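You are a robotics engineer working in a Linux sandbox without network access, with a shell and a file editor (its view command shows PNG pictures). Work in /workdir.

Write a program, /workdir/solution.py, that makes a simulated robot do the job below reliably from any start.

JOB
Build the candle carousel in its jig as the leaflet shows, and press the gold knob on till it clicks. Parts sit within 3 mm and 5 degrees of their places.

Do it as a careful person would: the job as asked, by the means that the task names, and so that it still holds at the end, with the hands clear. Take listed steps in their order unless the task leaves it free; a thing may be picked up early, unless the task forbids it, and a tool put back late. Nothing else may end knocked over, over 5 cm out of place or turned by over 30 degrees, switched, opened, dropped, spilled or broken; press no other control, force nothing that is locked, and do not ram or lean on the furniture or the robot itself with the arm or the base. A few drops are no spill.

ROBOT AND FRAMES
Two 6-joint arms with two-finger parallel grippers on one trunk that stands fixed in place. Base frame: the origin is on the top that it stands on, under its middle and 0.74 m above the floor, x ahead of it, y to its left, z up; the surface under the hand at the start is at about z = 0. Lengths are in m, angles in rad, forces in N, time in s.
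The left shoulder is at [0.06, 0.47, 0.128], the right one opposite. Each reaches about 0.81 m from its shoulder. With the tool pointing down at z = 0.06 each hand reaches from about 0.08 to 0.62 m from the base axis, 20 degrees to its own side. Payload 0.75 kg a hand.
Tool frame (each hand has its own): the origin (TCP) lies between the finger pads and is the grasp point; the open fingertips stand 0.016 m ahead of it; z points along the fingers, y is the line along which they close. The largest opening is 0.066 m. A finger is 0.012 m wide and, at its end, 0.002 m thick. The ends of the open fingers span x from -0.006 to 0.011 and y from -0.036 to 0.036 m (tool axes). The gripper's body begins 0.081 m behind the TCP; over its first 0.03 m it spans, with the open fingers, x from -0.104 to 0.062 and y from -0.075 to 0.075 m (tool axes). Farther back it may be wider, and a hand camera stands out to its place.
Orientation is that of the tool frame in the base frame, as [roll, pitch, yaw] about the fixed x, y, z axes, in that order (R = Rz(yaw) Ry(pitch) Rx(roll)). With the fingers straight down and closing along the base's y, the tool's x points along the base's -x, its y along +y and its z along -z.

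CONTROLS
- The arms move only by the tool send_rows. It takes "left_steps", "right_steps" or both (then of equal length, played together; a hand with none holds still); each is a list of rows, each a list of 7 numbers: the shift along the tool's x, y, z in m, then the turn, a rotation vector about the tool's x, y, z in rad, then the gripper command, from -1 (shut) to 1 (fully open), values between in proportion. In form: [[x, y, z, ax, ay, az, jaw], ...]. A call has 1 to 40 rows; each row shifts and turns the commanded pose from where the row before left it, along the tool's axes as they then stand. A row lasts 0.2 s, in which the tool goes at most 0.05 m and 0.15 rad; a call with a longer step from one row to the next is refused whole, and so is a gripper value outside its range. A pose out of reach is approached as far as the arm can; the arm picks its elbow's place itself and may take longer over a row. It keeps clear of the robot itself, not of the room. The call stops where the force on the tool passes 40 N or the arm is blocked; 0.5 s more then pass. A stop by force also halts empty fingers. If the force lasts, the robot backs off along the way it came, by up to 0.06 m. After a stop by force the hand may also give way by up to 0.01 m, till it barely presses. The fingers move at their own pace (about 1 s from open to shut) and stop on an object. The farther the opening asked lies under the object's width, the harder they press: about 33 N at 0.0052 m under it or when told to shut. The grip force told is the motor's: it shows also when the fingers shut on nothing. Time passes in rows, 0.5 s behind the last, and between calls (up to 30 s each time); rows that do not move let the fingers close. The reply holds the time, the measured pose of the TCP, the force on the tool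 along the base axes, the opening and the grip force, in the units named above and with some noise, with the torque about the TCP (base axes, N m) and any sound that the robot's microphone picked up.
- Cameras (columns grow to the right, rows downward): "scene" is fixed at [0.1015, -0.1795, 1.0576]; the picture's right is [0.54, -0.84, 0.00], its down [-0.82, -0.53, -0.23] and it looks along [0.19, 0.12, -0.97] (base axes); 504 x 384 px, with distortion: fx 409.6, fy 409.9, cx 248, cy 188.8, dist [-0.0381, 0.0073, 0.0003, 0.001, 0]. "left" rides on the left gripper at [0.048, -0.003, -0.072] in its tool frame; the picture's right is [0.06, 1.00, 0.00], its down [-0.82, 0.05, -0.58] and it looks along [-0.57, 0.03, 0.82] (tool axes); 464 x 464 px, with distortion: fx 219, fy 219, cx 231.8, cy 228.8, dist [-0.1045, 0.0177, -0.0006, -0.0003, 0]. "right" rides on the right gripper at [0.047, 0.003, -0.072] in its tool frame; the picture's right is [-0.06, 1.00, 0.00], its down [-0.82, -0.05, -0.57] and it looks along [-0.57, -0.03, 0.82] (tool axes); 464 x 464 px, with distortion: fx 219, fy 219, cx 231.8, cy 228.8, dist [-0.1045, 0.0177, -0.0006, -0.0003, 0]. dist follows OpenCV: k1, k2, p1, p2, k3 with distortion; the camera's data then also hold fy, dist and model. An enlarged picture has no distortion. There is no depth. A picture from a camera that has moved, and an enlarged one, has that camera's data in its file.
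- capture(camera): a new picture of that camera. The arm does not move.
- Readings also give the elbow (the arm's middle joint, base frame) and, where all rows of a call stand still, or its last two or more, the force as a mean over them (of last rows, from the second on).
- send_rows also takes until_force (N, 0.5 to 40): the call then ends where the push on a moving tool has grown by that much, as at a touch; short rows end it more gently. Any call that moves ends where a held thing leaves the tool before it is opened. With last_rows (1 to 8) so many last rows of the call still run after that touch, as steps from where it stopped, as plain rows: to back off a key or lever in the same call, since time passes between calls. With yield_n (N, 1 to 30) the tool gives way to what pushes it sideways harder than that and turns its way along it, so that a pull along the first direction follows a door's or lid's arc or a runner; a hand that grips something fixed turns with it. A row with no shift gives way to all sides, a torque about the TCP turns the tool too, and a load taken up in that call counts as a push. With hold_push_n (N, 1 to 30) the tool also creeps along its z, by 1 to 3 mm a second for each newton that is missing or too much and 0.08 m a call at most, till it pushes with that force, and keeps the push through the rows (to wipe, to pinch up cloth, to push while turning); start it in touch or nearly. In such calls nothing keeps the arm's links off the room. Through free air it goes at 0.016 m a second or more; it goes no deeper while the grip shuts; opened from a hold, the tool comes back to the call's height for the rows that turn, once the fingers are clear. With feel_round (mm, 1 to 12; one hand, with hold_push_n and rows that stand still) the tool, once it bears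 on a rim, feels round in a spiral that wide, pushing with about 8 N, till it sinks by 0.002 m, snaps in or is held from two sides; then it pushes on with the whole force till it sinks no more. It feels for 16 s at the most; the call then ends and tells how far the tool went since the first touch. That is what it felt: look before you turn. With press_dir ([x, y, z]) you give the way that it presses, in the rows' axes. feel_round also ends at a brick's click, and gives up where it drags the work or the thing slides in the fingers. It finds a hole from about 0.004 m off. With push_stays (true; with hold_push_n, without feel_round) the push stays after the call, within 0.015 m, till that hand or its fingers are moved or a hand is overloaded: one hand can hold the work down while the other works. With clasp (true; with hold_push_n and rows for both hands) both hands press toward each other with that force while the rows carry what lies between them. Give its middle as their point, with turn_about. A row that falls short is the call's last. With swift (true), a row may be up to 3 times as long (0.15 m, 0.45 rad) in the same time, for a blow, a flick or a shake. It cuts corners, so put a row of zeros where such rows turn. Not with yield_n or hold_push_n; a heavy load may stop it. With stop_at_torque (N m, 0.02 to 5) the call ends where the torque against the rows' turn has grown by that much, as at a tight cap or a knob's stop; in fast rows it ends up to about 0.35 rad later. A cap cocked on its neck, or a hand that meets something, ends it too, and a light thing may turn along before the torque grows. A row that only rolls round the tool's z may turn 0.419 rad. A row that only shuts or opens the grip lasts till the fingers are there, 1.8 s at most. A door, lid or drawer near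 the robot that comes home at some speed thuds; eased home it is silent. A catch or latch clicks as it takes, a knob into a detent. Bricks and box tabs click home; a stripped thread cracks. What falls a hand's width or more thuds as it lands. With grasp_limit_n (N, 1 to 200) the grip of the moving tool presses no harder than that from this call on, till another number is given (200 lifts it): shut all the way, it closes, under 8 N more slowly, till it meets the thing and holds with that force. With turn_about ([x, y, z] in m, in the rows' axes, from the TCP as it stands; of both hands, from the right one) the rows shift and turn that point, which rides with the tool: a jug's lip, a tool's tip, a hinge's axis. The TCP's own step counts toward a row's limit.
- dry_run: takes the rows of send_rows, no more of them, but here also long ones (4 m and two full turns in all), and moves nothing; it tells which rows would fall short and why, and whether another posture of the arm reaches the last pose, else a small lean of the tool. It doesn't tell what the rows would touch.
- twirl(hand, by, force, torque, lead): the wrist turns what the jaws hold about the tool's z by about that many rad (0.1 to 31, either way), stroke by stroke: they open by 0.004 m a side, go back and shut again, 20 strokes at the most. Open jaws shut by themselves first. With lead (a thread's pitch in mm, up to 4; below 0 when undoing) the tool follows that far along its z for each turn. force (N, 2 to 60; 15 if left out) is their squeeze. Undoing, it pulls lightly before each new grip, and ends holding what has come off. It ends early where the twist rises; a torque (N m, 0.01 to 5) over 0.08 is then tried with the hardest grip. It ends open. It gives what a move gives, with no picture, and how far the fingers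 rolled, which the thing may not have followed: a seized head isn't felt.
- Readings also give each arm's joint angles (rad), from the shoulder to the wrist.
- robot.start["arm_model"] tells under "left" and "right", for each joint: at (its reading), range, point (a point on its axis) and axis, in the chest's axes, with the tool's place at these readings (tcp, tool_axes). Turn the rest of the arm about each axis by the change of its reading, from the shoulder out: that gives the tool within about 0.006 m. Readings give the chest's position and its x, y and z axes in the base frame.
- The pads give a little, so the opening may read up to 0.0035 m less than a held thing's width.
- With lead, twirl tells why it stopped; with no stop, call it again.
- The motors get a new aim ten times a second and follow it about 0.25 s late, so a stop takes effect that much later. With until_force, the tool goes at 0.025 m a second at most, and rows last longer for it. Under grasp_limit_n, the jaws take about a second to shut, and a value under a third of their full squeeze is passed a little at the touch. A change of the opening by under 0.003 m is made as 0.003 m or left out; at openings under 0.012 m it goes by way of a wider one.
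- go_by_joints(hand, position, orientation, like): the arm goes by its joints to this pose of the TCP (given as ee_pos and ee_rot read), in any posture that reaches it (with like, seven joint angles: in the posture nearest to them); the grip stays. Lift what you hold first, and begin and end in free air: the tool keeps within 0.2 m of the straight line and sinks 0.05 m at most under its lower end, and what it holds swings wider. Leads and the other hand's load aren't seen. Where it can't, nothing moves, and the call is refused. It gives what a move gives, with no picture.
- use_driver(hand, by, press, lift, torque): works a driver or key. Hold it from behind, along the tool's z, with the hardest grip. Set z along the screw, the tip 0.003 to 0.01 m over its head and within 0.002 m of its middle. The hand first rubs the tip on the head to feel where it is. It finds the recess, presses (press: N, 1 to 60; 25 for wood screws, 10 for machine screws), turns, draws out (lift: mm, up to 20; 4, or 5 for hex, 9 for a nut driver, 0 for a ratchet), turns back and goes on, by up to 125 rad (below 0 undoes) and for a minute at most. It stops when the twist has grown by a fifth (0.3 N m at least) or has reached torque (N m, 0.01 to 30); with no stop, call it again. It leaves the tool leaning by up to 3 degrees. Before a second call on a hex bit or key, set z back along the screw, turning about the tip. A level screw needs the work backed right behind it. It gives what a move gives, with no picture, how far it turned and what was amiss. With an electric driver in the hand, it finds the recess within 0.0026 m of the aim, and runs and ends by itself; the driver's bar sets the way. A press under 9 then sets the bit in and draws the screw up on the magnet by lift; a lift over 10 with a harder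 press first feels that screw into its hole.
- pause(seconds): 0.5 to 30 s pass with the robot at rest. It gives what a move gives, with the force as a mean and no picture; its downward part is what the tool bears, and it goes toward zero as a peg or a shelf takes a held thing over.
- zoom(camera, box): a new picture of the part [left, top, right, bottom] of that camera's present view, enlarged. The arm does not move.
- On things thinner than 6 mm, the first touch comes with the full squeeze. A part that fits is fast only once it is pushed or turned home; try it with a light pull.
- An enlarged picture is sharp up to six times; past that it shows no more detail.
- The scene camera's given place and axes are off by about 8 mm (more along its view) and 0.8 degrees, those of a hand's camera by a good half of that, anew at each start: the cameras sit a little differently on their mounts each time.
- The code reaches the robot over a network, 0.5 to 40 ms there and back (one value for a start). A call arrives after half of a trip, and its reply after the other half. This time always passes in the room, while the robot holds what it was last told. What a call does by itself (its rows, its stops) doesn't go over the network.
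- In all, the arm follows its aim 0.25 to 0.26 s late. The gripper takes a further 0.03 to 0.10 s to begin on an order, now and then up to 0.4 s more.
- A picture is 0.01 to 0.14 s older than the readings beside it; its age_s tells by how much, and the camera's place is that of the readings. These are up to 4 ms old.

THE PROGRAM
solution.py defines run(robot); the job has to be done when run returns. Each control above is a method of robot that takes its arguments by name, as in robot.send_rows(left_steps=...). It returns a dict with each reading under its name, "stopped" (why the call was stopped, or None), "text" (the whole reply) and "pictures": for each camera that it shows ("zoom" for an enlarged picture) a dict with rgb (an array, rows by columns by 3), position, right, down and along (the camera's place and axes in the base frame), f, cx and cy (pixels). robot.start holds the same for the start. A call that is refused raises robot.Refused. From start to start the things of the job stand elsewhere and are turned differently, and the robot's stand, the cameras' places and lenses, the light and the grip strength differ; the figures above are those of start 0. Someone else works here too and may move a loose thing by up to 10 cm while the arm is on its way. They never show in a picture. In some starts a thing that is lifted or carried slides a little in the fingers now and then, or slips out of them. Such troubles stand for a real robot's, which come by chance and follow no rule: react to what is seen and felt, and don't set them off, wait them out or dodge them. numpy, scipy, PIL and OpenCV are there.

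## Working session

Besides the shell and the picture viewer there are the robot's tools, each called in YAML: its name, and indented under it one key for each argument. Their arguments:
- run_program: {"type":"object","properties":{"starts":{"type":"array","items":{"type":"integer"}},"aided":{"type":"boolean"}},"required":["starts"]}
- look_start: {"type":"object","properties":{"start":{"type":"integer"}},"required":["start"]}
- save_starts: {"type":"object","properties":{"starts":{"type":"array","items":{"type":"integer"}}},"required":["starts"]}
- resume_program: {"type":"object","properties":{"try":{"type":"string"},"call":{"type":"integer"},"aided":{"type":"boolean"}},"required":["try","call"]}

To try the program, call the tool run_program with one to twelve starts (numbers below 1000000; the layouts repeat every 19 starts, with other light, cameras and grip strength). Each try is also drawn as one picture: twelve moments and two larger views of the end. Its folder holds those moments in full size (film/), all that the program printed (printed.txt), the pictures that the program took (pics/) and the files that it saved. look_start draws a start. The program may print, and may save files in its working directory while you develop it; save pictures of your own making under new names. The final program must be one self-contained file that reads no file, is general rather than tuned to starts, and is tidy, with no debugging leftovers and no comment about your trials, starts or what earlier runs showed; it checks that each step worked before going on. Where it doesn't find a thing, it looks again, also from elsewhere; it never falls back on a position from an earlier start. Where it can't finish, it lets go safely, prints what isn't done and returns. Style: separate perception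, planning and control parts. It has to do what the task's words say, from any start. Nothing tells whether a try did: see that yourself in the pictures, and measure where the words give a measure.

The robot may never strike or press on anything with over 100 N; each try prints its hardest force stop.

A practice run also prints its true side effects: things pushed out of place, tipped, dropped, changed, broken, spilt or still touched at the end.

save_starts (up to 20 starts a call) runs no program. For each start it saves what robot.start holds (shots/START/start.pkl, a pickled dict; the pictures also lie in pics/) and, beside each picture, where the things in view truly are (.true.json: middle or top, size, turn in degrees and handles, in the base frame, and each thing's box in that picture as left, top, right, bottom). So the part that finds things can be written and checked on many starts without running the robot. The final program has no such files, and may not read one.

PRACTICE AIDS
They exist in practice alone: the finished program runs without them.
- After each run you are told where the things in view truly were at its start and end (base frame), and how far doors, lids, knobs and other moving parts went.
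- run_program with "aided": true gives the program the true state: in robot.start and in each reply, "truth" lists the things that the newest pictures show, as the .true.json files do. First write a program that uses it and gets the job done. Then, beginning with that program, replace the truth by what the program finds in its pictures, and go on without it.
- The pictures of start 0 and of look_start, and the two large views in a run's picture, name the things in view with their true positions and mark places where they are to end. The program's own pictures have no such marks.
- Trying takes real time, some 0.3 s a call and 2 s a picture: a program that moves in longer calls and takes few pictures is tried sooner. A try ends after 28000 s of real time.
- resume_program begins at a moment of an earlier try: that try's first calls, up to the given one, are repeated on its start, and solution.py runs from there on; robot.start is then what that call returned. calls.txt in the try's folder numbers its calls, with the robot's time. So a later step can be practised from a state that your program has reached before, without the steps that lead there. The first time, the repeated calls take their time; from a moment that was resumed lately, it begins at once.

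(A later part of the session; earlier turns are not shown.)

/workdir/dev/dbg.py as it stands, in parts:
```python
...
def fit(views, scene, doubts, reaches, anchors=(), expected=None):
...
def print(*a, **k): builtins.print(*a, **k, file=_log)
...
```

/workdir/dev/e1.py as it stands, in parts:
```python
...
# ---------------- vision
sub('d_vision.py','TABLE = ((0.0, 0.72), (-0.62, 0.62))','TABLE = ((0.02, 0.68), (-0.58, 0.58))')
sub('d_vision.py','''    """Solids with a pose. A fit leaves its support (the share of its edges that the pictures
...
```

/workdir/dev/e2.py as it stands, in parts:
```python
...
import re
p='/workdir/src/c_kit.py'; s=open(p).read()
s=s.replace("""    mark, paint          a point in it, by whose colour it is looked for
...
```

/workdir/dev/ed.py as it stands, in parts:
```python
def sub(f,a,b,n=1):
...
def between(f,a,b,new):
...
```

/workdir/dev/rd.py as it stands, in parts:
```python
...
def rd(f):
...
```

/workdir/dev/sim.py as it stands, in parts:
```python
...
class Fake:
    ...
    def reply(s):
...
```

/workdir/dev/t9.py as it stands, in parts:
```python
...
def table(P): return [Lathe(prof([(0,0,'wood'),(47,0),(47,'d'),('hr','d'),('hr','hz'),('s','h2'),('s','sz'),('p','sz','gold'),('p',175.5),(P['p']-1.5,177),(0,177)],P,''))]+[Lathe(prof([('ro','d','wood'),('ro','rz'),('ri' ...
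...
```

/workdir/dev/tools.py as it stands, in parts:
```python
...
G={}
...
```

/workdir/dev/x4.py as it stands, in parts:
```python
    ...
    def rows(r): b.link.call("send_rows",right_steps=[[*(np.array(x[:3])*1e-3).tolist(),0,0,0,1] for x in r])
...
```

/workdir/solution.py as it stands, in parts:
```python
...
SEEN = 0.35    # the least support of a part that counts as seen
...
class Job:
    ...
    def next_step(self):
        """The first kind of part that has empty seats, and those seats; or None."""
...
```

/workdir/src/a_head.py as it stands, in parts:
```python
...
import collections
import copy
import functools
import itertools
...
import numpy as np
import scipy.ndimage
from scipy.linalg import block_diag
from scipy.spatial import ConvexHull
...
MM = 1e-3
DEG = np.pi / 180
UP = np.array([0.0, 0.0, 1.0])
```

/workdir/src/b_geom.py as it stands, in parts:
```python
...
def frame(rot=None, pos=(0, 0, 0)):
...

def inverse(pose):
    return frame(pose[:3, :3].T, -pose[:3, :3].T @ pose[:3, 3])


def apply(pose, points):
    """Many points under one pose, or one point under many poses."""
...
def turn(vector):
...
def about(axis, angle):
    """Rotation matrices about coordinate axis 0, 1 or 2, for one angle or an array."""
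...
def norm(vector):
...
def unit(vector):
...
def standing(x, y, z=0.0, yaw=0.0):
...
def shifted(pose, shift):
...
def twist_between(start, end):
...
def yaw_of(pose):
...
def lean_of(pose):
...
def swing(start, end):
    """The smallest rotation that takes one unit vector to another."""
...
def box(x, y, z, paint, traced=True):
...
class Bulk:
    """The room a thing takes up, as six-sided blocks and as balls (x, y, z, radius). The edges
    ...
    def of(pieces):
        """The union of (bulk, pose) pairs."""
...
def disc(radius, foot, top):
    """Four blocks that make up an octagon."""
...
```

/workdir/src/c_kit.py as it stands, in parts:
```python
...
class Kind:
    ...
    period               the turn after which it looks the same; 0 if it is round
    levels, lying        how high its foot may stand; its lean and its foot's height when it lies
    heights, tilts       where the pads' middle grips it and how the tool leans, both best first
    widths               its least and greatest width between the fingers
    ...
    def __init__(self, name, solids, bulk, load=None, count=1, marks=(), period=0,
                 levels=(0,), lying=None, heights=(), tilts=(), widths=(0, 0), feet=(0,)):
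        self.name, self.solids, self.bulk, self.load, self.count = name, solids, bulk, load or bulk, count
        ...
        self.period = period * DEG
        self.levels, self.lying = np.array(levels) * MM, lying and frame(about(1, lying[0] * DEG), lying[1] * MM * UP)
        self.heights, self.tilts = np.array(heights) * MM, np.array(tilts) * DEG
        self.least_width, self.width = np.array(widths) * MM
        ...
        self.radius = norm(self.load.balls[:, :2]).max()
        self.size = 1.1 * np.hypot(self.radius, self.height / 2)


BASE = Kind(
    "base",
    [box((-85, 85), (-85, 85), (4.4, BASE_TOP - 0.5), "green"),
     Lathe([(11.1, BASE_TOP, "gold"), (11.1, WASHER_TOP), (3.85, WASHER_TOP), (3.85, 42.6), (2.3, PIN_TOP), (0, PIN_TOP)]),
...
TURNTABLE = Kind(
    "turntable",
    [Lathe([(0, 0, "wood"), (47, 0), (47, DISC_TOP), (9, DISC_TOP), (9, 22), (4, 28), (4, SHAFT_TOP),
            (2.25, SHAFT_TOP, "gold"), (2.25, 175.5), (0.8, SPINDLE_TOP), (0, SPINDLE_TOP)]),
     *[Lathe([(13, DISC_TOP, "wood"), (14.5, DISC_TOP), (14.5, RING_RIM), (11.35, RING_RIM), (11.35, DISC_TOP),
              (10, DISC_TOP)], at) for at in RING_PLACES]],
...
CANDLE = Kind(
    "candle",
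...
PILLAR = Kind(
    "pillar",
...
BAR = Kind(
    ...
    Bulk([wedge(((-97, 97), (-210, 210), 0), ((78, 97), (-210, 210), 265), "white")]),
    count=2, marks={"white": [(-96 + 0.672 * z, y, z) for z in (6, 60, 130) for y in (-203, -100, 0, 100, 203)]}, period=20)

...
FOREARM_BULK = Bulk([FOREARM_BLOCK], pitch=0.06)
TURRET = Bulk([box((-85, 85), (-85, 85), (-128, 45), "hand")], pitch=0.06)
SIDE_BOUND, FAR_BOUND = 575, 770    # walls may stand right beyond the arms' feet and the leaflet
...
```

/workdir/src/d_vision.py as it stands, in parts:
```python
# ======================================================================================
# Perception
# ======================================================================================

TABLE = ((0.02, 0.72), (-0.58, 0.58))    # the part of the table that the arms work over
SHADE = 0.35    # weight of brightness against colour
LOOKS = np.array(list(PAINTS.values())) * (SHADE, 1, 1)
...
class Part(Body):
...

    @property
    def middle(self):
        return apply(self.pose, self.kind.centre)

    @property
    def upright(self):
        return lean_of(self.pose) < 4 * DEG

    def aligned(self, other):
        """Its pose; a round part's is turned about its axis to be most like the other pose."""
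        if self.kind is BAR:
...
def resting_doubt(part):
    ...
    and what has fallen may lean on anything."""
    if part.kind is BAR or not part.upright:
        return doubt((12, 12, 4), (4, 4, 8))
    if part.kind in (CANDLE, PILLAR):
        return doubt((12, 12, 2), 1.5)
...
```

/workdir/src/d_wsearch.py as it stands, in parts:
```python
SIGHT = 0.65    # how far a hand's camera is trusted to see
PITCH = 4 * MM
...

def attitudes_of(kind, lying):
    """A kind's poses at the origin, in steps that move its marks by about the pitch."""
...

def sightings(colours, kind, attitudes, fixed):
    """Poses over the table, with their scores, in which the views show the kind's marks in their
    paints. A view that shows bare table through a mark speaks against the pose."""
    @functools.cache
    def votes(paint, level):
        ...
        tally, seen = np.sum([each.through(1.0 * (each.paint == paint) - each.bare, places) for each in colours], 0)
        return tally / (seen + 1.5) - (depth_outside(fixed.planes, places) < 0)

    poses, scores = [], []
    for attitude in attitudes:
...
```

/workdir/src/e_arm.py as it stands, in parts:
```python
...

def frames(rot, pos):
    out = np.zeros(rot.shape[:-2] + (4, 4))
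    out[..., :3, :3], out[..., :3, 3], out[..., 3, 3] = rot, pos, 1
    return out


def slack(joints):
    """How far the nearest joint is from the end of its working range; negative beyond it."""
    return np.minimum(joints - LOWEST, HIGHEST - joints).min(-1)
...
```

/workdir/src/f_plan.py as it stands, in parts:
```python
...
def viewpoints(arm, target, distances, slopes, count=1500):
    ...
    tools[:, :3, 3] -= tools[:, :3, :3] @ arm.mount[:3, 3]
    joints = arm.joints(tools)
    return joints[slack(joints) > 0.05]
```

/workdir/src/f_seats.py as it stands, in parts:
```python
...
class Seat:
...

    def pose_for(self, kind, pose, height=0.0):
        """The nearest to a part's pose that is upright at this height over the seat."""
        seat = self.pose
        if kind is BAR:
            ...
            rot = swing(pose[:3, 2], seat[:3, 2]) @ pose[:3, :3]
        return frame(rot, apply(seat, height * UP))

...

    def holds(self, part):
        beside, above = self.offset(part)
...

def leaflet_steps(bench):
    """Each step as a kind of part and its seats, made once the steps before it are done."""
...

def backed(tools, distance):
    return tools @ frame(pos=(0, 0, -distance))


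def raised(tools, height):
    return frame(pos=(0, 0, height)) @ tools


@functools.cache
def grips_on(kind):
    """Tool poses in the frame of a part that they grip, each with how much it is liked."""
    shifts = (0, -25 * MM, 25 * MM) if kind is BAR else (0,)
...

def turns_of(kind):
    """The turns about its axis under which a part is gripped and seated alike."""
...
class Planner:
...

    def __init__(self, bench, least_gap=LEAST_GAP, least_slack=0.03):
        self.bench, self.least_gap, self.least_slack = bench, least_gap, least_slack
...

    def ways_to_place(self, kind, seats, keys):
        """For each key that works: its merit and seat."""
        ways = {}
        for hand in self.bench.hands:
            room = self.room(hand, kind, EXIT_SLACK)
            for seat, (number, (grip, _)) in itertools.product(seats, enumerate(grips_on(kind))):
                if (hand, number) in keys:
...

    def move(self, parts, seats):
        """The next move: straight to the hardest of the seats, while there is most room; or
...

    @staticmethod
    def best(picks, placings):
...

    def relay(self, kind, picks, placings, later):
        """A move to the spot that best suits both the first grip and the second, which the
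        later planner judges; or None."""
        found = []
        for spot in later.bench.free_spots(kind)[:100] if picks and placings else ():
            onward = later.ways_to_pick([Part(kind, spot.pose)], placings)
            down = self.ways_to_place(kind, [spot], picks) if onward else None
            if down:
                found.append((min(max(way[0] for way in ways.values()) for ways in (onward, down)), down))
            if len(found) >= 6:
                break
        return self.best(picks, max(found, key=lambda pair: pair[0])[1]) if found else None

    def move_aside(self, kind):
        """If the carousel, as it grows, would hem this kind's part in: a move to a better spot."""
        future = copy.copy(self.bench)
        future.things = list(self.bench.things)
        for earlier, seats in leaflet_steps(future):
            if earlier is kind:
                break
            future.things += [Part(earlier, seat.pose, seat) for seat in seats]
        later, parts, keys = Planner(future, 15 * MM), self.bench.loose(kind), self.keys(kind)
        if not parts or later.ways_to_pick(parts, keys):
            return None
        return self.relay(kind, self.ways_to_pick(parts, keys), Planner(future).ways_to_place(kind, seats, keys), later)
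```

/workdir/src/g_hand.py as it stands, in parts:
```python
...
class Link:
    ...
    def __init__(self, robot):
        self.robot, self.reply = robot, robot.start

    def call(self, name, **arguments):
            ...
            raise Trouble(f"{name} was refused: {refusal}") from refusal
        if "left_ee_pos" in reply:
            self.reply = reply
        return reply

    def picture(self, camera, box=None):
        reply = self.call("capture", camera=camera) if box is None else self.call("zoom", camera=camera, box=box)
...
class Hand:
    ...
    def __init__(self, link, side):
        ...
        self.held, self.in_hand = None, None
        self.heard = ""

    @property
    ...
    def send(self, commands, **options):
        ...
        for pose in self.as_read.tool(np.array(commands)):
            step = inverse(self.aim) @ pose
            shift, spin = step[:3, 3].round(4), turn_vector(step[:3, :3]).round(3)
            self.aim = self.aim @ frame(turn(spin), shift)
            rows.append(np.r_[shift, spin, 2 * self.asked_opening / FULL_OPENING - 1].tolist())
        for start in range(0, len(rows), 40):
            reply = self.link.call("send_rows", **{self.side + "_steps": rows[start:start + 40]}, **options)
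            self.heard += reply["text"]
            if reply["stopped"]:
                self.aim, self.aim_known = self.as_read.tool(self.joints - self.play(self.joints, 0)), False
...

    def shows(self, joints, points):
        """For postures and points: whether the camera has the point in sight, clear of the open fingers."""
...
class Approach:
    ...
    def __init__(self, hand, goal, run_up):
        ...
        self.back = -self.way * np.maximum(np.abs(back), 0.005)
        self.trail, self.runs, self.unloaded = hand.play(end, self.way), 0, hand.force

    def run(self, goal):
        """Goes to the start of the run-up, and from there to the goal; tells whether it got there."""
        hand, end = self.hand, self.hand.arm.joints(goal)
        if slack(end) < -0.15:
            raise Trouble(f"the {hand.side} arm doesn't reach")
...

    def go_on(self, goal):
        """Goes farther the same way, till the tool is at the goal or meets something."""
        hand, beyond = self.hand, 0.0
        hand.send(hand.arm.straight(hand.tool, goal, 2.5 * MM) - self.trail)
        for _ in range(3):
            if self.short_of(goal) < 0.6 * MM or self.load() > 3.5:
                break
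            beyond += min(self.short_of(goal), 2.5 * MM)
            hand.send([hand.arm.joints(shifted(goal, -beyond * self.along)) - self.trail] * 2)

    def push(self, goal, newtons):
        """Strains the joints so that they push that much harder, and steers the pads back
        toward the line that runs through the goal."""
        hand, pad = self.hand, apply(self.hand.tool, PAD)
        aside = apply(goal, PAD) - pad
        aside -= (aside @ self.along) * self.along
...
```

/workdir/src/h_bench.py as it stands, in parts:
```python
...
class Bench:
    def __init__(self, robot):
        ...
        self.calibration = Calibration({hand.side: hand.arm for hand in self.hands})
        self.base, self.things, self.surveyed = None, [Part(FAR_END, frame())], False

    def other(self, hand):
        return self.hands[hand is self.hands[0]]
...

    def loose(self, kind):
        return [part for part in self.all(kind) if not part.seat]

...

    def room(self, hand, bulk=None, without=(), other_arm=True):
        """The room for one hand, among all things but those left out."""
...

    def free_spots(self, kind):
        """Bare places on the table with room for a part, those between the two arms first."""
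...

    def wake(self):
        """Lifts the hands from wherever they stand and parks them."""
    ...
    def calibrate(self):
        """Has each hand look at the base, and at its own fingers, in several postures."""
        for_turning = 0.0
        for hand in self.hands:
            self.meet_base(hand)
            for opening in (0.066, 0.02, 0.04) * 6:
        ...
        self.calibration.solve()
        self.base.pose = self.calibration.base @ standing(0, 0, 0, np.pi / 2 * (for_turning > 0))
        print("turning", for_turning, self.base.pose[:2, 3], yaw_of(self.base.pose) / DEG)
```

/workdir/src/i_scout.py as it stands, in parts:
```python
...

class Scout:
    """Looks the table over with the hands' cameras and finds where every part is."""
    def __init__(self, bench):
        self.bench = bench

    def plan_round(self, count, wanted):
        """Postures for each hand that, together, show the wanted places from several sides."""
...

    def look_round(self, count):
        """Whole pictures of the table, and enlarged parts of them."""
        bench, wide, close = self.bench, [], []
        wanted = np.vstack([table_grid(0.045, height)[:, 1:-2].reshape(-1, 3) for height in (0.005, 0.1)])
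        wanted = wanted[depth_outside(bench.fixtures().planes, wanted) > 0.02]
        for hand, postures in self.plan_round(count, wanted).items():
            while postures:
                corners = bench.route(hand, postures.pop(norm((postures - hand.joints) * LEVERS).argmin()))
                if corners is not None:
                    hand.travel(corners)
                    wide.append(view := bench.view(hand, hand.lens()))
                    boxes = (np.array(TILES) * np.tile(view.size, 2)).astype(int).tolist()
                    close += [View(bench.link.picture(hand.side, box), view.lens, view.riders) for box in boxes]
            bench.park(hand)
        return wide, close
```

```bash
cd /workdir/dev; python3 - <<'E'
from ed import *
import re
sub('c_kit.py','''TURRET = Bulk([box((-85, 85), (-85, 85), (-128, 45), "hand")], pitch=0.06)''','''TURRET = Bulk([box((-85, 85), (-85, 85), (-128, 45), "hand"), *disc(102, -128, -124)], pitch=0.09)''')
sub('c_kit.py','''    levels, lying        how high its foot may stand; its lean and its foot's height when it lies
''','''    levels, lying        how high its foot may stand, and how it leans when it has fallen over
''')
sub('c_kit.py','''        self.levels, self.lying = np.array(levels) * MM, lying and frame(about(1, lying[0] * DEG), lying[1] * MM * UP)
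''','''        self.levels, self.lying = np.array(levels) * MM, lying * DEG
''')
sub('c_kit.py','lying=None','lying=0')
p='/workdir/src/c_kit.py'; s=open(p).read(); s=re.sub(r'lying=\((\d+), [\d.]+\)',r'lying=\1',s); open(p,'w').write(s)
sub('c_kit.py','''        self.size = 1.1 * np.hypot(self.radius, self.height / 2)
''','''        self.size = 1.1 * np.hypot(self.radius, self.height / 2)

    def tipped(self, lean):
        """Its pose when it leans toward x with its lowest point at no height."""
        return frame(about(1, lean), -(self.load.balls[:, :3] @ about(1, lean)[2]).min() * UP)
''')
between('d_wsearch.py','def attitudes_of(','def sightings(','''def attitudes_of(kind, leans, levels):
    """A kind's poses at the origin with the given leans and lowest points, turned in steps that move its marks little."""
    for lean in leans:
        period = 2 * np.pi if lean else kind.period
        spread = np.ptp(apply(kind.tipped(lean), [at for _, at in kind.marks])[:, :2], axis=0).max() / 2
        for yaw in np.linspace(-period / 2, period / 2, int(period * spread / (1.5 * PITCH)) + 1, endpoint=False):
            yield from (standing(0, 0, level, yaw) @ kind.tipped(lean) for level in levels)


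''')
sub('d_wsearch.py','(depth_outside(fixed.planes, places) < 0)','(depth_outside(fixed.planes, places) < 2 * PITCH)')
between('d_wsearch.py','    poses, scores = [], []',None,'''    found, grid = [], table_grid(PITCH)
    for attitude in attitudes:
        points = np.rint(apply(attitude, [at for _, at in kind.marks]) / PITCH).astype(int)
        score = np.mean([cv2.warpAffine(votes(paint, z), np.float32([[1, 0, -x], [0, 1, -y]]), grid.shape[1::-1])
                         for (paint, _), (x, y, z) in zip(kind.marks, points)], 0)
        peak = (score > 0.15) & (score >= cv2.dilate(score, np.ones((5, 5))))
        found.append((frame(pos=(0, 0, 0)) @ attitude + frames(np.zeros((peak.sum(), 3, 3)), grid[peak]) - frame(np.zeros((3, 3))), score[peak]))
    return [np.concatenate(column) for column in zip(*found)]


def examine(views, kind, pose, scene, reach):
    """A part of that kind, fitted to the nearest views from a pose that may be off by the reach."""
    part = Part(kind, pose)
    sights = {view: view.project(part.middle) for view in views}
    views = [view for view, (pixel, depth) in sorted(sights.items(), key=lambda item: item[1][1])
             if 0.05 < depth < SIGHT and view.inside(pixel, -0.5 * kind.size / depth * view.focal[0])][:8]
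    for yaws in ([0], np.arange(0, 120, 10) * DEG) if kind is TURNTABLE else ([0],):
        span = np.arange(-(reach // (2 * MM)), reach // (2 * MM) + 1) * 2 * MM
        poses = np.array([[standing(x, y) @ part.pose @ standing(0, 0, 0, yaw) for x in span for y in span] for yaw in yaws])
        scores = [likelihoods(views, Part(kind, each[len(each) // 2]), each, scene, 1.5, most=100) for each in poses]
        part.pose, reach = poses.reshape(-1, 4, 4)[np.argmax(scores)], 3 * MM
    lenses = {view.lens: view.lens.pose for view in views}
    fit(views, scene, {part: resting_doubt(part), **dict.fromkeys(lenses, doubt(*LD))}, (8, 6, 4, 3))
    for lens, given in lenses.items():
        lens.pose = given
    return part
''')
sub('d_wsearch.py','''(frame(pos=(0, 0, 0)) @ attitude + frames(np.zeros((peak.sum(), 3, 3)), grid[peak]) - frame(np.zeros((3, 3))), score[peak])''','''(frames(attitude[:3, :3], attitude[:3, 3] + grid[peak]), score[peak])''')
sub('a_head.py','import scipy.ndimage\n','')
between('e_arm.py','def frames(','def slack(','')
sub('b_geom.py','def inverse(pose):','''def frames(rot, pos):
    """Many poses at once."""
    out = np.zeros(np.broadcast_shapes(rot.shape[:-2], np.shape(pos)[:-1]) + (4, 4))
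    out[..., :3, :3], out[..., :3, 3], out[..., 3, 3] = rot, pos, 1
    return out


def inverse(pose):''')
E
cat > z9.py <<'E'
from rd import *
G['LD']=eval(sys.argv[3])
for f in sorted(glob.glob('/workdir/runs/025*/round.pkl'))[int(sys.argv[1]):int(sys.argv[2])]:
    if 'start15' in f: continue
    S,base,W,Z,T=rd(f); t=time.time(); C=[Colours(v) for v in W]
    for c in C: c.explain([base])
    F=[(POLE,frame())]+[(TURRET,frame(pos=p)) for p in SHOULDERS.values()]
    scene=[base]; out=[]
    for kind in [LEAFLET]+KIT:
        t=time.time(); poses,scores=sightings(C,kind,attitudes_of(kind,[0],kind.levels),Bulk.of(F))
        scores=scores-.4*norm(poses[:,:3,3]-base.point(0))
        P=list(itertools.islice(peaks(kind,poses,scores,.2 if kind is LEAFLET else .02),kind.count+(1 if kind is LEAFLET else 8))); tr={}; gh=0
        for k,i in enumerate(P):
            p=examine(W if kind is LEAFLET else Z,kind,poses[i],scene,.012); ds=[(norm(q.middle-p.middle),id(q)) for q in T if q.kind is kind]+[(9,0)]
            if kind is LEAFLET:
                out.append(f"{p.support*100:.0f}@{p.pose[0,3]:.2f},{p.pose[1,3]:.2f}")
                if k==0: F.append((kind.bulk,p.pose)); scene.append(p)
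            elif min(ds)[0]<.006: tr.setdefault(min(ds)[1],f"#{k}:{p.support*100:.0f}")
            else: gh=max(gh,p.support)
        out.append(f"{kind.name[:3]} {' '.join(tr.values())} g{gh*100:.0f} {time.time()-t:.0f}s|")
        scene+=[q for q in T if q.kind is kind]
        for c in C: c.explain([q for q in scene if q.kind is kind])
    print(f[18:25],' '.join(out),flush=True)
E
(python3 z9.py 0 10 "(.01,.001)" > /tmp/a.txt & python3 z9.py 0 10 "(.8,.12)" > /tmp/b.txt; wait; cat /tmp/a.txt /tmp/b.txt)
```

```text
start0/ 53@0.67,-0.10 1@0.68,0.09 13@0.67,-0.30 lea  g0 2s| bar #0:91 g62 5s| tur #0:72 g13 17s| fan #0:62 g22 2s| pil #0:49 #1:44 g20 4s| sno #0:65 #1:50 #2:61 g35 5s| can #0:64 #1:70 #2:70 #3:69 g0 3s| kno #0:73 g0 1s|
start1/ 75@0.67,0.03 0@0.69,-0.17 1@0.68,0.22 lea  g0 1s| bar #0:93 g62 5s| tur #1:64 g15 15s| fan #0:74 g26 3s| pil #0:40 #1:42 g24 3s| sno #0:70 #1:54 #3:84 g23 5s| can #0:61 #1:71 #2:71 #3:74 g0 2s| kno #0:76 g0 1s|
start13 55@0.64,-0.07 7@0.66,0.14 28@0.70,-0.26 lea  g0 1s| bar #0:78 g51 4s| tur #0:70 g11 16s| fan #0:53 g27 1s| pil #0:43 #1:43 g16 4s| sno #0:63 #1:51 #2:57 g24 4s| can #0:75 #1:65 #2:71 #3:69 g0 2s| kno #0:60 g0 1s|
start17 56@0.64,-0.04 3@0.68,0.16 0@0.71,-0.21 lea  g0 2s| bar #0:96 g45 4s| tur #0:73 g16 13s| fan #0:67 g21 1s| pil #0:51 #4:49 g20 3s| sno #0:79 #1:70 #2:67 g22 3s| can #0:66 #1:75 #2:64 #3:73 g0 2s| kno #0:86 g0 1s|
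start18 50@0.67,-0.13 7@0.46,-0.09 41@0.66,0.08 lea  g0 2s| bar  g84 4s| tur #2:54 g14 20s| fan #0:49 g24 2s| pil #0:58 #1:38 g15 3s| sno #0:62 #1:54 #8:53 g13 5s| can #0:55 #1:55 #2:61 #3:60 g0 2s| kno #0:59 g0 1s|
start2/ 59@0.68,-0.02 16@0.70,-0.23 11@0.68,0.18 lea  g0 1s| bar #0:70 g47 4s| tur #0:59 g12 13s| fan #0:54 g31 1s| pil #0:42 #1:45 g18 3s| sno #0:54 #1:69 #2:67 g17 3s| can #0:73 #1:69 #2:64 #3:72 g0 2s| kno #0:72 g0 1s|
start4/ 47@0.68,-0.18 12@0.69,-0.39 5@0.72,0.02 lea  g0 2s| bar #0:97 g63 3s| tur #0:68 g11 16s| fan #0:78 g23 2s| pil #0:56 #1:50 g15 3s| sno #0:76 #1:74 #2:69 g26 4s| can #0:71 #1:73 #2:74 #3:74 g0 2s| kno #0:88 g0 1s|
start7/ 67@0.67,-0.07 15@0.68,-0.27 1@0.69,0.14 lea  g0 1s| bar #0:61 g43 3s| tur #2:67 g10 16s| fan #0:60 g22 2s| pil #0:55 #1:51 g20 4s| sno #0:70 #1:74 #2:76 g31 4s| can #0:66 #1:65 #2:70 #3:80 g0 2s| kno #0:80 g0 1s|
start9/ 59@0.65,0.03 8@0.68,0.22 13@0.72,-0.16 lea  g0 2s| bar #0:98 g66 3s| tur #0:70 g15 17s| fan #0:71 g23 2s| pil #0:54 #1:62 g24 4s| sno #0:66 #1:79 #2:71 g37 4s| can #0:69 #1:73 #2:65 #3:70 g0 2s| kno #0:95 g0 1s|
start0/ 62@0.67,-0.11 4@0.68,0.10 26@0.67,-0.30 lea  g0 2s| bar #0:96 g62 5s| tur #0:80 g16 17s| fan #0:76 g22 2s| pil #0:60 #1:52 g29 4s| sno #0:74 #1:68 #2:66 g25 4s| can #0:69 #1:74 #2:75 #3:76 g0 2s| kno #0:91 g0 1s|
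start1/ 73@0.67,0.03 0@0.68,-0.17 1@0.68,0.22 lea  g0 2s| bar #0:98 g64 5s| tur #1:66 g14 13s| fan #0:77 g28 2s| pil #0:40 #1:42 g20 3s| sno #0:77 #1:65 #3:89 g29 4s| can #0:72 #1:73 #2:81 #3:77 g0 3s| kno #0:90 g0 1s|
start13 61@0.65,-0.07 7@0.66,0.14 25@0.69,-0.27 lea  g0 2s| bar #0:99 g56 5s| tur #0:77 g13 18s| fan #0:65 g27 1s| pil #0:45 #1:50 g16 4s| sno #0:79 #1:70 #2:73 g29 4s| can #0:75 #1:74 #2:79 #3:77 g0 2s| kno #0:90 g0 1s|
start17 57@0.64,-0.04 2@0.69,0.16 0@0.71,-0.21 lea  g0 2s| bar #0:97 g48 5s| tur #0:74 g16 16s| fan #0:66 g23 2s| pil #0:52 #4:49 g17 3s| sno #0:79 #1:73 #2:75 g21 4s| can #0:70 #1:82 #2:77 #3:76 g0 2s| kno #0:91 g0 1s|
start18 59@0.67,-0.13 7@0.46,-0.09 7@0.66,0.08 lea  g0 2s| bar  g85 4s| tur #2:65 g14 18s| fan #0:60 g25 2s| pil #0:63 #1:49 g15 3s| sno #0:74 #1:68 #8:78 g17 5s| can #0:73 #1:67 #2:70 #3:69 g0 2s| kno #0:83 g0 1s|
start2/ 64@0.68,-0.02 12@0.69,-0.23 1@0.67,0.18 lea  g0 2s| bar #0:95 g58 4s| tur #0:74 g13 13s| fan #0:68 g32 2s| pil #0:46 #1:51 g22 3s| sno #0:76 #1:83 #2:77 g18 4s| can #0:76 #1:79 #2:76 #3:78 g0 2s| kno #0:92 g0 1s|
start4/ 47@0.68,-0.18 2@0.68,-0.39 6@0.72,0.02 lea  g0 1s| bar #0:98 g63 5s| tur #0:70 g12 14s| fan #0:77 g23 1s| pil #0:57 #1:51 g15 3s| sno #0:80 #1:79 #2:72 g31 4s| can #0:71 #1:73 #2:75 #3:78 g0 2s| kno #0:88 g0 1s|
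start7/ 69@0.68,-0.07 18@0.68,-0.27 1@0.68,0.14 lea  g0 1s| bar #0:99 g61 3s| tur #2:68 g13 16s| fan #0:61 g23 2s| pil #0:57 #1:62 g23 4s| sno #0:70 #1:79 #2:78 g32 4s| can #0:71 #1:64 #2:76 #3:84 g0 2s| kno #0:93 g0 1s|
start9/ 61@0.65,0.03 8@0.68,0.22 16@0.72,-0.16 lea  g0 1s| bar #0:98 g66 5s| tur #0:71 g16 18s| fan #0:74 g27 1s| pil #0:54 #1:61 g25 4s| sno #0:68 #1:79 #2:78 g35 5s| can #0:74 #1:77 #2:70 #3:81 g0 2s| kno #0:94 g0 1s|
```

```bash
cd /workdir/dev; python3 - <<'E'
from ed import *
# ---- kit, vision
sub('c_kit.py','count=2, marks={"white": [(-96 + 0.672','marks={"white": [(-96 + 0.672')
sub('d_vision.py','''SHADE = 0.35 ''','''SEEN, SURE, WELL_SEEN = 0.35, 0.45, 0.62    # levels of a fitted part's support
SHADE = 0.35 ''')
sub('d_vision.py','''    @property
    def upright(self):
''','''    @property
    def heights(self):
        """Of its lowest and its highest point."""
        return np.sort(apply(self.pose, self.kind.load.balls[:, :3])[:, 2])[[0, -1]]

    @property
    def upright(self):
''')
sub('d_vision.py','''    def aligned(self, other):
''','''    def overlaps(self, other):
        own, others = (apply(part.pose, [at for _, at in part.kind.marks]) for part in (self, other))
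        return norm(own[:, None] - others).min() < 11 * MM or norm(self.middle - other.middle) < 0.6 * min(
            part.kind.radius for part in (self, other))

    def aligned(self, other):
''')
sub('d_vision.py','''    if part.kind is BAR or not part.upright:
        return doubt((12, 12, 4), (4, 4, 8))
''','''    if part.kind is BAR or not part.upright or part.pose[2, 3] > part.kind.levels.max() + 3 * MM:
        return doubt((12, 12, 4), (5, 5, 8))
''')
sub('d_wsearch.py','doubt(*LD)','doubt(0.8, 0.12)')
sub('d_wsearch.py','np.arange(0, 120, 10) * DEG','np.arange(-60, 60, 10) * DEG')
sub('d_wsearch.py','SIGHT = 0.65 ','''# ======================================================================================
# Perception: searching the whole table
# ======================================================================================

SIGHT = 0.65 ''')
sub('d_vision.py','# Perception\n','# Perception: fitting shapes to pictures\n')
sub('f_plan.py','''    joints = arm.joints(tools)
    return joints[slack(joints) > 0.05]
''','''    joints = arm.joints(tools)
    return joints[(slack(joints) > 0.05) & (np.maximum(tools[:, 0, 3], eyes[:, 0]) < 0.58)]
''')
# ---- seats
sub('f_seats.py','''    def pose_for(self, kind, pose, height=0.0):
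        """The nearest to a part's pose that is upright at this height over the seat."""
''','''    @property
    def up(self):
        return self.pose[:3, 2]

    def pose_for(self, kind, pose, height=0.0):
        """The nearest to a part's pose that is in line with the seat at this height over it."""
''')
sub('f_seats.py','return frame(rot, apply(seat, height * UP))','return frame(rot, seat[:3, 3] + height * self.up)')
between('f_seats.py','    def holds(self','def leaflet_steps','''    def holds(self, part, lax=1):
        beside, above = self.offset(part)
        lean = lean_of(inverse(self.pose) @ part.pose)
        return beside < 2.5 * MM * lax and abs(above) < 2 * MM * lax and lean < 3.5 * DEG * lax

    def engages(self, part):
        """Whether the part is in or on the seat, if not yet home."""
        beside, above = self.offset(part)
        return beside < 4 * MM and -6 * MM < above < self.mouth and lean_of(part.pose) < 20 * DEG


class Spot(Seat):
    """A free place on the table, where a part can be set down for a new grip."""

    up = UP

    def __init__(self, pose):
        super().__init__([Body([], pose)], (0, 0, 0), [(6, 4)])


''')
sub('f_seats.py','''def backed(tools''','''def next_step(bench):
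    """The first kind of part that has empty seats, and those seats; or None."""
    for kind, seats in leaflet_steps(bench):
        taken = [part.seat.pose[:3, 3] for part in bench.seated(kind)]
        empty = [seat for seat in seats if all(norm(seat.pose[:3, 3] - place) > 0.01 for place in taken)]
        if empty:
            return kind, empty
    return None


def backed(tools''')
between('f_seats.py','''    """Tool poses in the frame of a part that they grip''','def turns_of','''    """Tool poses in the frame of a part that they grip, each with how much it is liked. A part
    that has fallen over is gripped more squarely, and so that the fingertips clear the table."""
    shifts = (0, -25 * MM, 25 * MM) if kind is BAR else (0,)
    grips = [(tool_at((shift, 0, height), 0.0, tilt), -0.3 * rank - 0.6 * level - 20 * abs(shift))
             for rank, tilt in enumerate(kind.tilts) for level, height in enumerate(kind.heights) for shift in shifts]
    for tilt in np.array([55, 62, 70, 80, 95, 110]) * DEG if kind.lying else ():
        short = max(11.5 * MM - apply(kind.tipped(kind.lying), kind.heights[0] * UP)[2], 0)
        grips.append((backed(tool_at(kind.heights[0] * UP, 0.0, tilt), short), -1 - tilt))
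    return [(tool @ frame(pos=-PAD), liking) for tool, liking in grips]


''')
between('f_seats.py','    def __init__(self, bench, least_gap','    def room(','''    def __init__(self, bench, least_gap=LEAST_GAP, least_slack=0.03, whim=0.0):
        """The whim is how much chance has a say, so that a plan that failed isn't made again."""
        self.bench, self.least_gap, self.least_slack, self.whim = bench, least_gap, least_slack, whim

''')
sub('f_seats.py','''    def ways_to_place(self, kind, seats, keys):
''','''    def ways_to_place(self, kind, seats, keys, without=()):
''')
sub('f_seats.py','''            room = self.room(hand, kind, EXIT_SLACK)
''','''            room = self.room(hand, kind, EXIT_SLACK, without)
''')
between('f_seats.py','    def move(self, parts, seats):','    @staticmethod','''    def move(self, kind, seats):
        """The next move: straight to the hardest of the seats, while there is most room; or
        else to a spot from where a seat can be reached. What has fallen on the base goes first."""
        parts = self.bench.loose(kind)
        if not parts:
            raise Trouble(f"a {kind.name} is nowhere to be seen")
        strays = [part for part in parts if norm((part.middle - self.bench.base.point(0))[:2]) < 0.105][:1]
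        seats = [seat for seat in seats if strays and seat.engages(strays[0])] or seats
        picks = self.ways_to_pick(strays or parts, self.keys(kind))
        moves = [self.best(picks, self.ways_to_place(kind, [seat], picks, strays)) for seat in seats]
        move = (min(filter(None, moves), key=lambda move: move.merit, default=None)
                or self.relay(kind, picks, self.ways_to_place(kind, seats, self.keys(kind), strays), self))
        if not move:
            raise Trouble(f"no hand can take a {kind.name} to its place")
        return move

''')
between('f_seats.py','    def relay(self',None,'''    def relay(self, kind, picks, placings, later):
        """A move to the spot that best suits both the first grip and the second, which the
        later planner judges; or None. The part is stood up if that can be done."""
        for lean in {0, kind.lying} if picks and placings else ():
            found = []
            for spot in later.bench.free_spots(kind, lean)[:100]:
                down = self.ways_to_place(kind, [spot], picks)
                onward = down and later.ways_to_pick([Part(kind, spot.pose)], placings)
                if onward:
                    found.append((min(max(way[0] for way in ways.values()) for ways in (onward, down)), down))
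                if len(found) >= 6:
                    break
            if found:
                return self.best(picks, max(found, key=lambda pair: pair[0])[1])
        return None

    def move_aside(self, kind):
        """If the carousel, as it grows, would hem this kind's part in: a move to a better spot."""
        future, parts, keys = copy.copy(self.bench), self.bench.loose(kind), self.keys(kind)
        if not parts or next_step(future)[0] is kind:
            return None
        while (step := next_step(future))[0] is not kind:
            future.things = ([thing for thing in future.things if thing.seat or thing.kind is not step[0]]
                             + [Part(step[0], seat.pose, seat) for seat in step[1]])
        later = Planner(future, 15 * MM)
        if later.ways_to_pick(parts, keys):
            return None
        return self.relay(kind, self.ways_to_pick(parts, keys), Planner(future).ways_to_place(kind, step[1], keys), later)
''')
sub('f_seats.py','for lean in {0, kind.lying} if','for lean in sorted({0, kind.lying}) if')
# ---- hand
sub('g_hand.py','''        self.robot, self.reply = robot, robot.start
''','''        self.robot, self.reply, self.heard = robot, robot.start, ""
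''')
sub('g_hand.py','''        if "left_ee_pos" in reply:
''','''        self.heard += str(reply.get("heard") or "")
        if "left_ee_pos" in reply:
''')
sub('g_hand.py','''        self.heard = ""
''','')
sub('g_hand.py','''            self.heard += reply["text"]
''','')
between('g_hand.py','''            step = inverse(self.aim) @ pose
''','        for start in range(0, len(rows), 40)','''            twist = twist_between(self.aim, pose)
            for left in range(int(max(norm(twist[:3]) / 0.048, norm(twist[3:]) / 0.145)) + 1, 0, -1):
                step = twist_between(frame(), inverse(self.aim) @ pose) / left
                shift, spin = step[:3].round(4), step[3:].round(3)
                self.aim = self.aim @ frame(turn(spin), shift)
                rows.append(np.r_[shift, spin, 2 * self.asked_opening / FULL_OPENING - 1].tolist())
''')
sub('g_hand.py','''        self.trail, self.runs, self.unloaded = hand.play(end, self.way), 0, hand.force
''','''        self.trail, self.runs, self.unloaded, self.beyond = hand.play(end, self.way), 0, hand.force, 0.0
''')
sub('g_hand.py','''        hand, end = self.hand, self.hand.arm.joints(goal)
        if slack''','''        hand, end, self.beyond = self.hand, self.hand.arm.joints(goal), 0.0
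        if slack''')
between('g_hand.py','    def go_on(','    def push(','''    def go_on(self, goal):
        """Goes farther the same way, a stretch at a time, till the tool is at the goal or meets something."""
        hand = self.hand
        path = hand.arm.straight(*(shifted(pose, -self.beyond * self.along) for pose in (hand.tool, goal)), 2.5 * MM)
        for first in range(0, len(path), 4):
            hand.send(path[first:first + 4] - self.trail)
            if self.load() > 6 and self.short_of(hand.arm.tool(path[first:first + 4][-1])) > self.beyond + 1.5 * MM:
                return
        for _ in range(3):
            if self.short_of(goal) < 0.6 * MM or self.load() > 3.5:
                break
            self.beyond = min(self.beyond + min(self.short_of(goal), 2.5 * MM), 7.5 * MM)
            hand.send([hand.arm.joints(shifted(goal, -self.beyond * self.along)) - self.trail] * 2)

''')
# ---- bench
sub('h_bench.py','''[Part(FAR_END, frame())], False
''','''[Part(FAR_END, frame())], False
        self.clearing = None    # for the table's grid: how far around each place the table was seen bare
''')
between('h_bench.py','    def free_spots','    def wake(','''    def free_spots(self, kind, lean):
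        """Bare places on the table with room for a part that leans so, those between the two arms first."""
        places = np.c_[DICE.uniform(0.14, 0.52, 900), DICE.uniform(-0.4, 0.4, 900), np.zeros(900)]
        poses = frames(about(2, DICE.uniform(-np.pi, np.pi, 900)), places) @ kind.tipped(lean)
        poses = poses[gaps(kind.load, poses, self.room(self.hands[0], other_arm=False).with_turret)[:, 0] > 0.025]
        outline = kind.load.balls[:, :3] @ np.swapaxes(poses[:, :3, :3], 1, 2) + poses[:, None, :3, 3]
        poses = poses[sample(self.clearing, (outline[..., :2] - np.min(TABLE, 1)) / PITCH).min(1) > 8 * MM]
        return [Spot(pose) for pose in poses[np.argsort(norm(poses[:, :3, 3] - (0.25, 0, 0)))]]

''')
sub('h_bench.py','''        print("turning", for_turning, self.base.pose[:2, 3], yaw_of(self.base.pose) / DEG)
''','')
sub('h_bench.py','''    def loose(self, kind):
''','''    def parts(self):
        return [thing for thing in self.things if thing.kind in KIT]

    def loose(self, kind):
''')
between('i_scout.py','    def look_round(',None,'''    def look_round(self, count):
        """Takes whole and enlarged pictures of what isn't yet known to be bare table."""
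        bench = self.bench
        wanted = table_grid(PITCH)[::11, 11:-33:11][bench.clearing[::11, 11:-33:11] < 0.03]
        wanted = np.vstack([wanted + 0.005 * UP, wanted + 0.1 * UP])
        wanted = wanted[depth_outside(bench.fixtures().planes, wanted) > 0.02]
        for hand, postures in self.plan_round(count, wanted).items():
            while postures:
                corners = bench.route(hand, postures.pop(norm((postures - hand.joints) * LEVERS).argmin()))
                if corners is not None:
                    hand.travel(corners)
                    self.wide.append(view := bench.view(hand, hand.lens()))
                    boxes = (np.array(TILES) * np.tile(view.size, 2)).astype(int).tolist()
                    self.close += [View(bench.link.picture(hand.side, box), view.lens, view.riders) for box in boxes]
            bench.park(hand)

    def survey(self):
        """Finds every part anew, and looks from more places while one is missing."""
        bench, self.wide, self.close = self.bench, [], []
        bench.surveyed, bench.clearing = False, np.zeros(table_grid(PITCH).shape[:2], np.float32)
        for count in (10, 6, 6):
            self.look_round(count)
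            Stocktaking(bench, self.wide, self.close).take()
            bench.surveyed = all(len(bench.all(kind)) == kind.count for kind in KIT)
            if bench.surveyed:
                break
''')
sub('i_scout.py','''        self.bench = bench

    def plan_round''','''        self.bench, self.wide, self.close = bench, [], []

    def plan_round''')
sub('i_scout.py','''class Scout:''','''class Stocktaking:
    """Brings the bench's list of things into line with pictures of the table."""

    def __init__(self, bench, wide, close):
        self.bench, self.wide, self.close = bench, wide, close
        self.colours = [Colours(view) for view in wide]

    def take(self):
        """Known parts are checked first. The others are looked for standing, then lying or in
        the seats that are being filled, and at last in any attitude."""
        bench = self.bench
        bare = sum(each.through(each.bare, table_grid(PITCH))[0] for each in self.colours) > 0.7
        bench.clearing = cv2.distanceTransform(bare.astype(np.uint8), cv2.DIST_L2, 5) * np.float32(PITCH)
        self.account([bench.base])
        if bench.all(FAR_END):
            self.find_leaflet()
        for part in sorted(bench.parts(), key=lambda part: part.kind is not TURNTABLE):
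            self.check(part)
        self.account(bench.all(LEAFLET) + [part for part in bench.parts() if part.support > SURE])
        for kind in self.short():
            self.search(kind, self.likely(kind, [0], kind.levels))
        for kind in self.short():
            self.search(kind, self.likely(kind, [kind.lying], [0]))
        if (step := next_step(bench)) and step[0] in self.short():
            self.search(step[0], [raised(seat.pose, seat.mouth * share) for share in (0, 0.5, 1) for seat in step[1]])
        for kind in self.short():
            leans = np.arange(0, 130 if kind.lying else 25, 12) * DEG
            self.search(kind, self.likely(kind, leans, np.arange(0, 50, 8) * MM))
        if not bench.all(RACK) and not bench.seated(TURNTABLE):
            self.add_racks()

    def short(self):
        """The kinds of which too few have been found for sure."""
        return [kind for kind in KIT if sum(part.support > SURE for part in self.bench.all(kind)) < kind.count]

    def account(self, things):
        for each in self.colours:
            each.explain(things)

    def likely(self, kind, leans, levels):
        """The poses that the colours speak for most; those near the base count for more."""
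        poses, scores = sightings(self.colours, kind, attitudes_of(kind, leans, levels), self.bench.fixtures())
        scores -= 0.4 * norm(poses[:, :3, 3] - self.bench.base.point(0))
        return [poses[k] for k in itertools.islice(peaks(kind, poses, scores, 0.02), kind.count + 12)]

    def find_leaflet(self):
        found = [examine(self.wide, LEAFLET, pose, [], 12 * MM) for pose in self.likely(LEAFLET, [0], [0])[:3]]
        if found and max(part.support for part in found) > SEEN:
            self.bench.things.remove(*self.bench.all(FAR_END))
            self.bench.things.append(max(found, key=lambda part: part.support))

    def check(self, part):
        """Looks for a known part where it was. A seated one may be hard to see and has the benefit of the doubt."""
        bench = self.bench
        seen = examine(self.close, part.kind, part.pose, [thing for thing in bench.things if thing is not part], 5 * MM)
        bears = any(part in other.seat.carriers for other in bench.parts() if other.seat)
        if not part.seat or (seen.support > WELL_SEEN and not part.seat.holds(seen, lax=2) and not bears):
            part.pose, part.seat = seen.pose, None
        elif part.kind is TURNTABLE and seen.support > SEEN:
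            part.pose = part.seat.pose_for(TURNTABLE, seen.pose)
            bench.reseat()
        part.support = seen.support + (0.2 if part.seat else 0)
        if part.support < SEEN and (seen.showing > 30 and not bears or not part.seat):
            bench.things.remove(part)

    def search(self, kind, poses):
        """Examines the poses till the kind's count is made up, and keeps the parts that are best borne out."""
        bench = self.bench
        for number, pose in enumerate(poses):
            if number > 2 and kind not in self.short():
                break
            scene = [thing for thing in bench.things if thing.kind not in KIT or not thing.overlaps(Part(kind, pose))]
            part = examine(self.close, kind, pose, scene, 12 * MM)
            rivals = [other for other in bench.parts() if other.overlaps(part)]
            if part.support > SEEN and all(other.support < (SEEN if other.seat else part.support) for other in rivals):
                bench.things = [thing for thing in bench.things if thing not in rivals] + [part]
        for part in sorted(bench.all(kind), key=lambda part: -part.support)[kind.count:]:
            bench.things.remove(part)
        self.account([part for part in bench.all(kind) if part.support > SURE])

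    def add_racks(self):
        """Candles and pillars come in racks, which run from each to its neighbour."""
        for kind in (CANDLE, PILLAR):
            feet = [part.point(0) for part in self.bench.loose(kind) if part.upright]
            for foot in feet if len(feet) > 1 else ():
                along = sorted(np.array(feet) - foot, key=norm)[1]
                self.bench.things.append(Part(RACK, standing(*foot[:2], 0, np.arctan2(along[1], along[0]))))


class Scout:''')
E
cat > ../src/j_fit.py <<'E'
# ======================================================================================
# Assembly: watching a part closely
# ======================================================================================

IN_HAND = doubt(4, (0.6, 3, 0.6))    # in the tool's axes: a held part can turn only about the pads
SET_DOWN = doubt(3, (3, 3, 5))
SEATED = {TURNTABLE: doubt((0.4, 0.4, 0.3), (0.3, 0.3, 5)), PILLAR: doubt(0.3, 0.15)}


def squared(kind, in_hand):
    """A part's pose in the tool frame, turned so that its sides lie flat against the pads."""
    across = in_hand[1, :3]
    flat = unit(across * ((0, 1, 0) if kind is BAR else (1, 1, 0)))
    rot = in_hand[:3, :3] @ swing(flat, across)
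    return frame(rot, PAD - rot @ apply(inverse(in_hand), PAD))


def slips(part, tool, angles):
    """Poses that a held part takes if it turns about the pads by those angles and slides down between them."""
    pad = apply(tool, PAD)
    drops = np.arange(-4 * MM, part.heights[1] - pad[2] + 9 * MM, MM)
    return (frames(turn(np.outer(angles, tool[:3, 1]))[:, None], pad - np.outer(drops, UP)) @ shifted(part.pose, -pad)).reshape(-1, 4, 4)


class Glance:
    """Pictures of one part from one hand or both. At a seat, the cameras' places and what
    carries the seat are fitted along with the part."""

    def __init__(self, bench, part, hands, seat):
        self.bench, self.part, kind = bench, part, part.kind
        lenses = {hand: hand.lens() for hand in hands if hand}
        self.wide, self.close = [bench.view(hand, lens) for hand, lens in lenses.items()], []
        sights = [(foot + 5 * MM * UP, min(kind.radius, 0.02 if kind is BAR else 0.03) + 0.02) for foot in kind.feet]
        for hand, lens in lenses.items():
            whole = [(kind.centre, kind.size)] if kind.height > 0.05 and hand is not hands[0] else []
            self.close += [bench.view(hand, lens, apply(part.pose, point), radius) for point, radius in sights + whole]
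        self.doubts, self.expected, self.anchors = {}, {}, []
        if seat and not isinstance(seat, Spot):
            self.anchors = [bench.base]
            for lens in lenses.values():
                self.doubts[lens], self.expected[lens] = LENS_DOUBT, lens.pose
            for carrier in bench.seated(TURNTABLE) + bench.seated(PILLAR):
                if carrier in seat.carriers or (kind is BAR and carrier.kind is TURNTABLE):
                    self.doubts[carrier] = SEATED[carrier.kind]
                    self.expected[carrier] = carrier.seat.pose_for(carrier.kind, carrier.pose)

    def likeliest(self, groups, count):
        """The poses, out of groups of similar ones, that the pictures speak for most."""
        part = self.part
        scene = [thing for thing in self.bench.things if thing is not part]
        scores = [likelihoods(self.wide, Part(part.kind, typical), poses, scene, 2.0) for typical, poses in groups]
        poses = np.vstack([poses for _, poses in groups])
        return [poses[k] for k in itertools.islice(peaks(part.kind, poses, np.concatenate(scores), 4 * MM), count)]

    def fit(self, starts, doubts, expect=lambda pose: pose):
        """Fits the part from each of the starting poses, and keeps the best fit."""
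        part, things, doubts = self.part, self.bench.things, {self.part: doubts, **self.doubts}

        def fitting():
            expected = {part: expect(part.pose), **self.expected}
            fit(self.wide, things, doubts, (10, 6, 4), self.anchors, expected)
            fit(self.wide + self.close, things, doubts, (6, 4, 3, 2), self.anchors, expected)

        best_fit(part, starts, doubts, fitting)
        self.bench.reseat()


def apart(kind, one, other):
    """How far the ends of a part are from each other in two poses."""
    points = np.array([*kind.feet, kind.height * UP])
    return norm(apply(one, points) - apply(other, points)).max()


class Watcher:
    """Finds exactly where a part is before it is gripped, while it is held and once it is let go."""

    def __init__(self, bench):
        self.bench = bench

    def inspect(self, hand, part, reach):
        """Fits a loose part, which may be off by the reach, in the hand's pictures."""
        bench, kind, lens, before = self.bench, part.kind, hand.lens(), Part(part.kind, part.pose)
        views = [bench.view(hand, lens), bench.view(hand, lens, part.middle, kind.size + reach)]
        scene, doubts = [thing for thing in bench.things if thing is not part], {part: resting_doubt(part)}

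        def fitting():
            fit(views[:1], bench.things, doubts, (6, 4), expected={part: before.pose})
            fit(views, bench.things, doubts, (6, 4, 3, 2), expected={part: before.pose})

        best_fit(part, [best_place(views[1], kind, [before.pose], scene, reach)[0]], doubts, fitting)
        if part.support < WELL_SEEN:
            best_fit(part, [part.pose, before.pose], doubts, fitting)
        if part.support < SEEN or norm(part.middle - before.middle) > reach:
            part.pose = before.pose
            raise Trouble(f"the {kind.name} isn't where it was")

    def watch(self, hand, seat=None, helper=None):
        """Finds how the held part sits in the fingers, where it may have slid or turned."""
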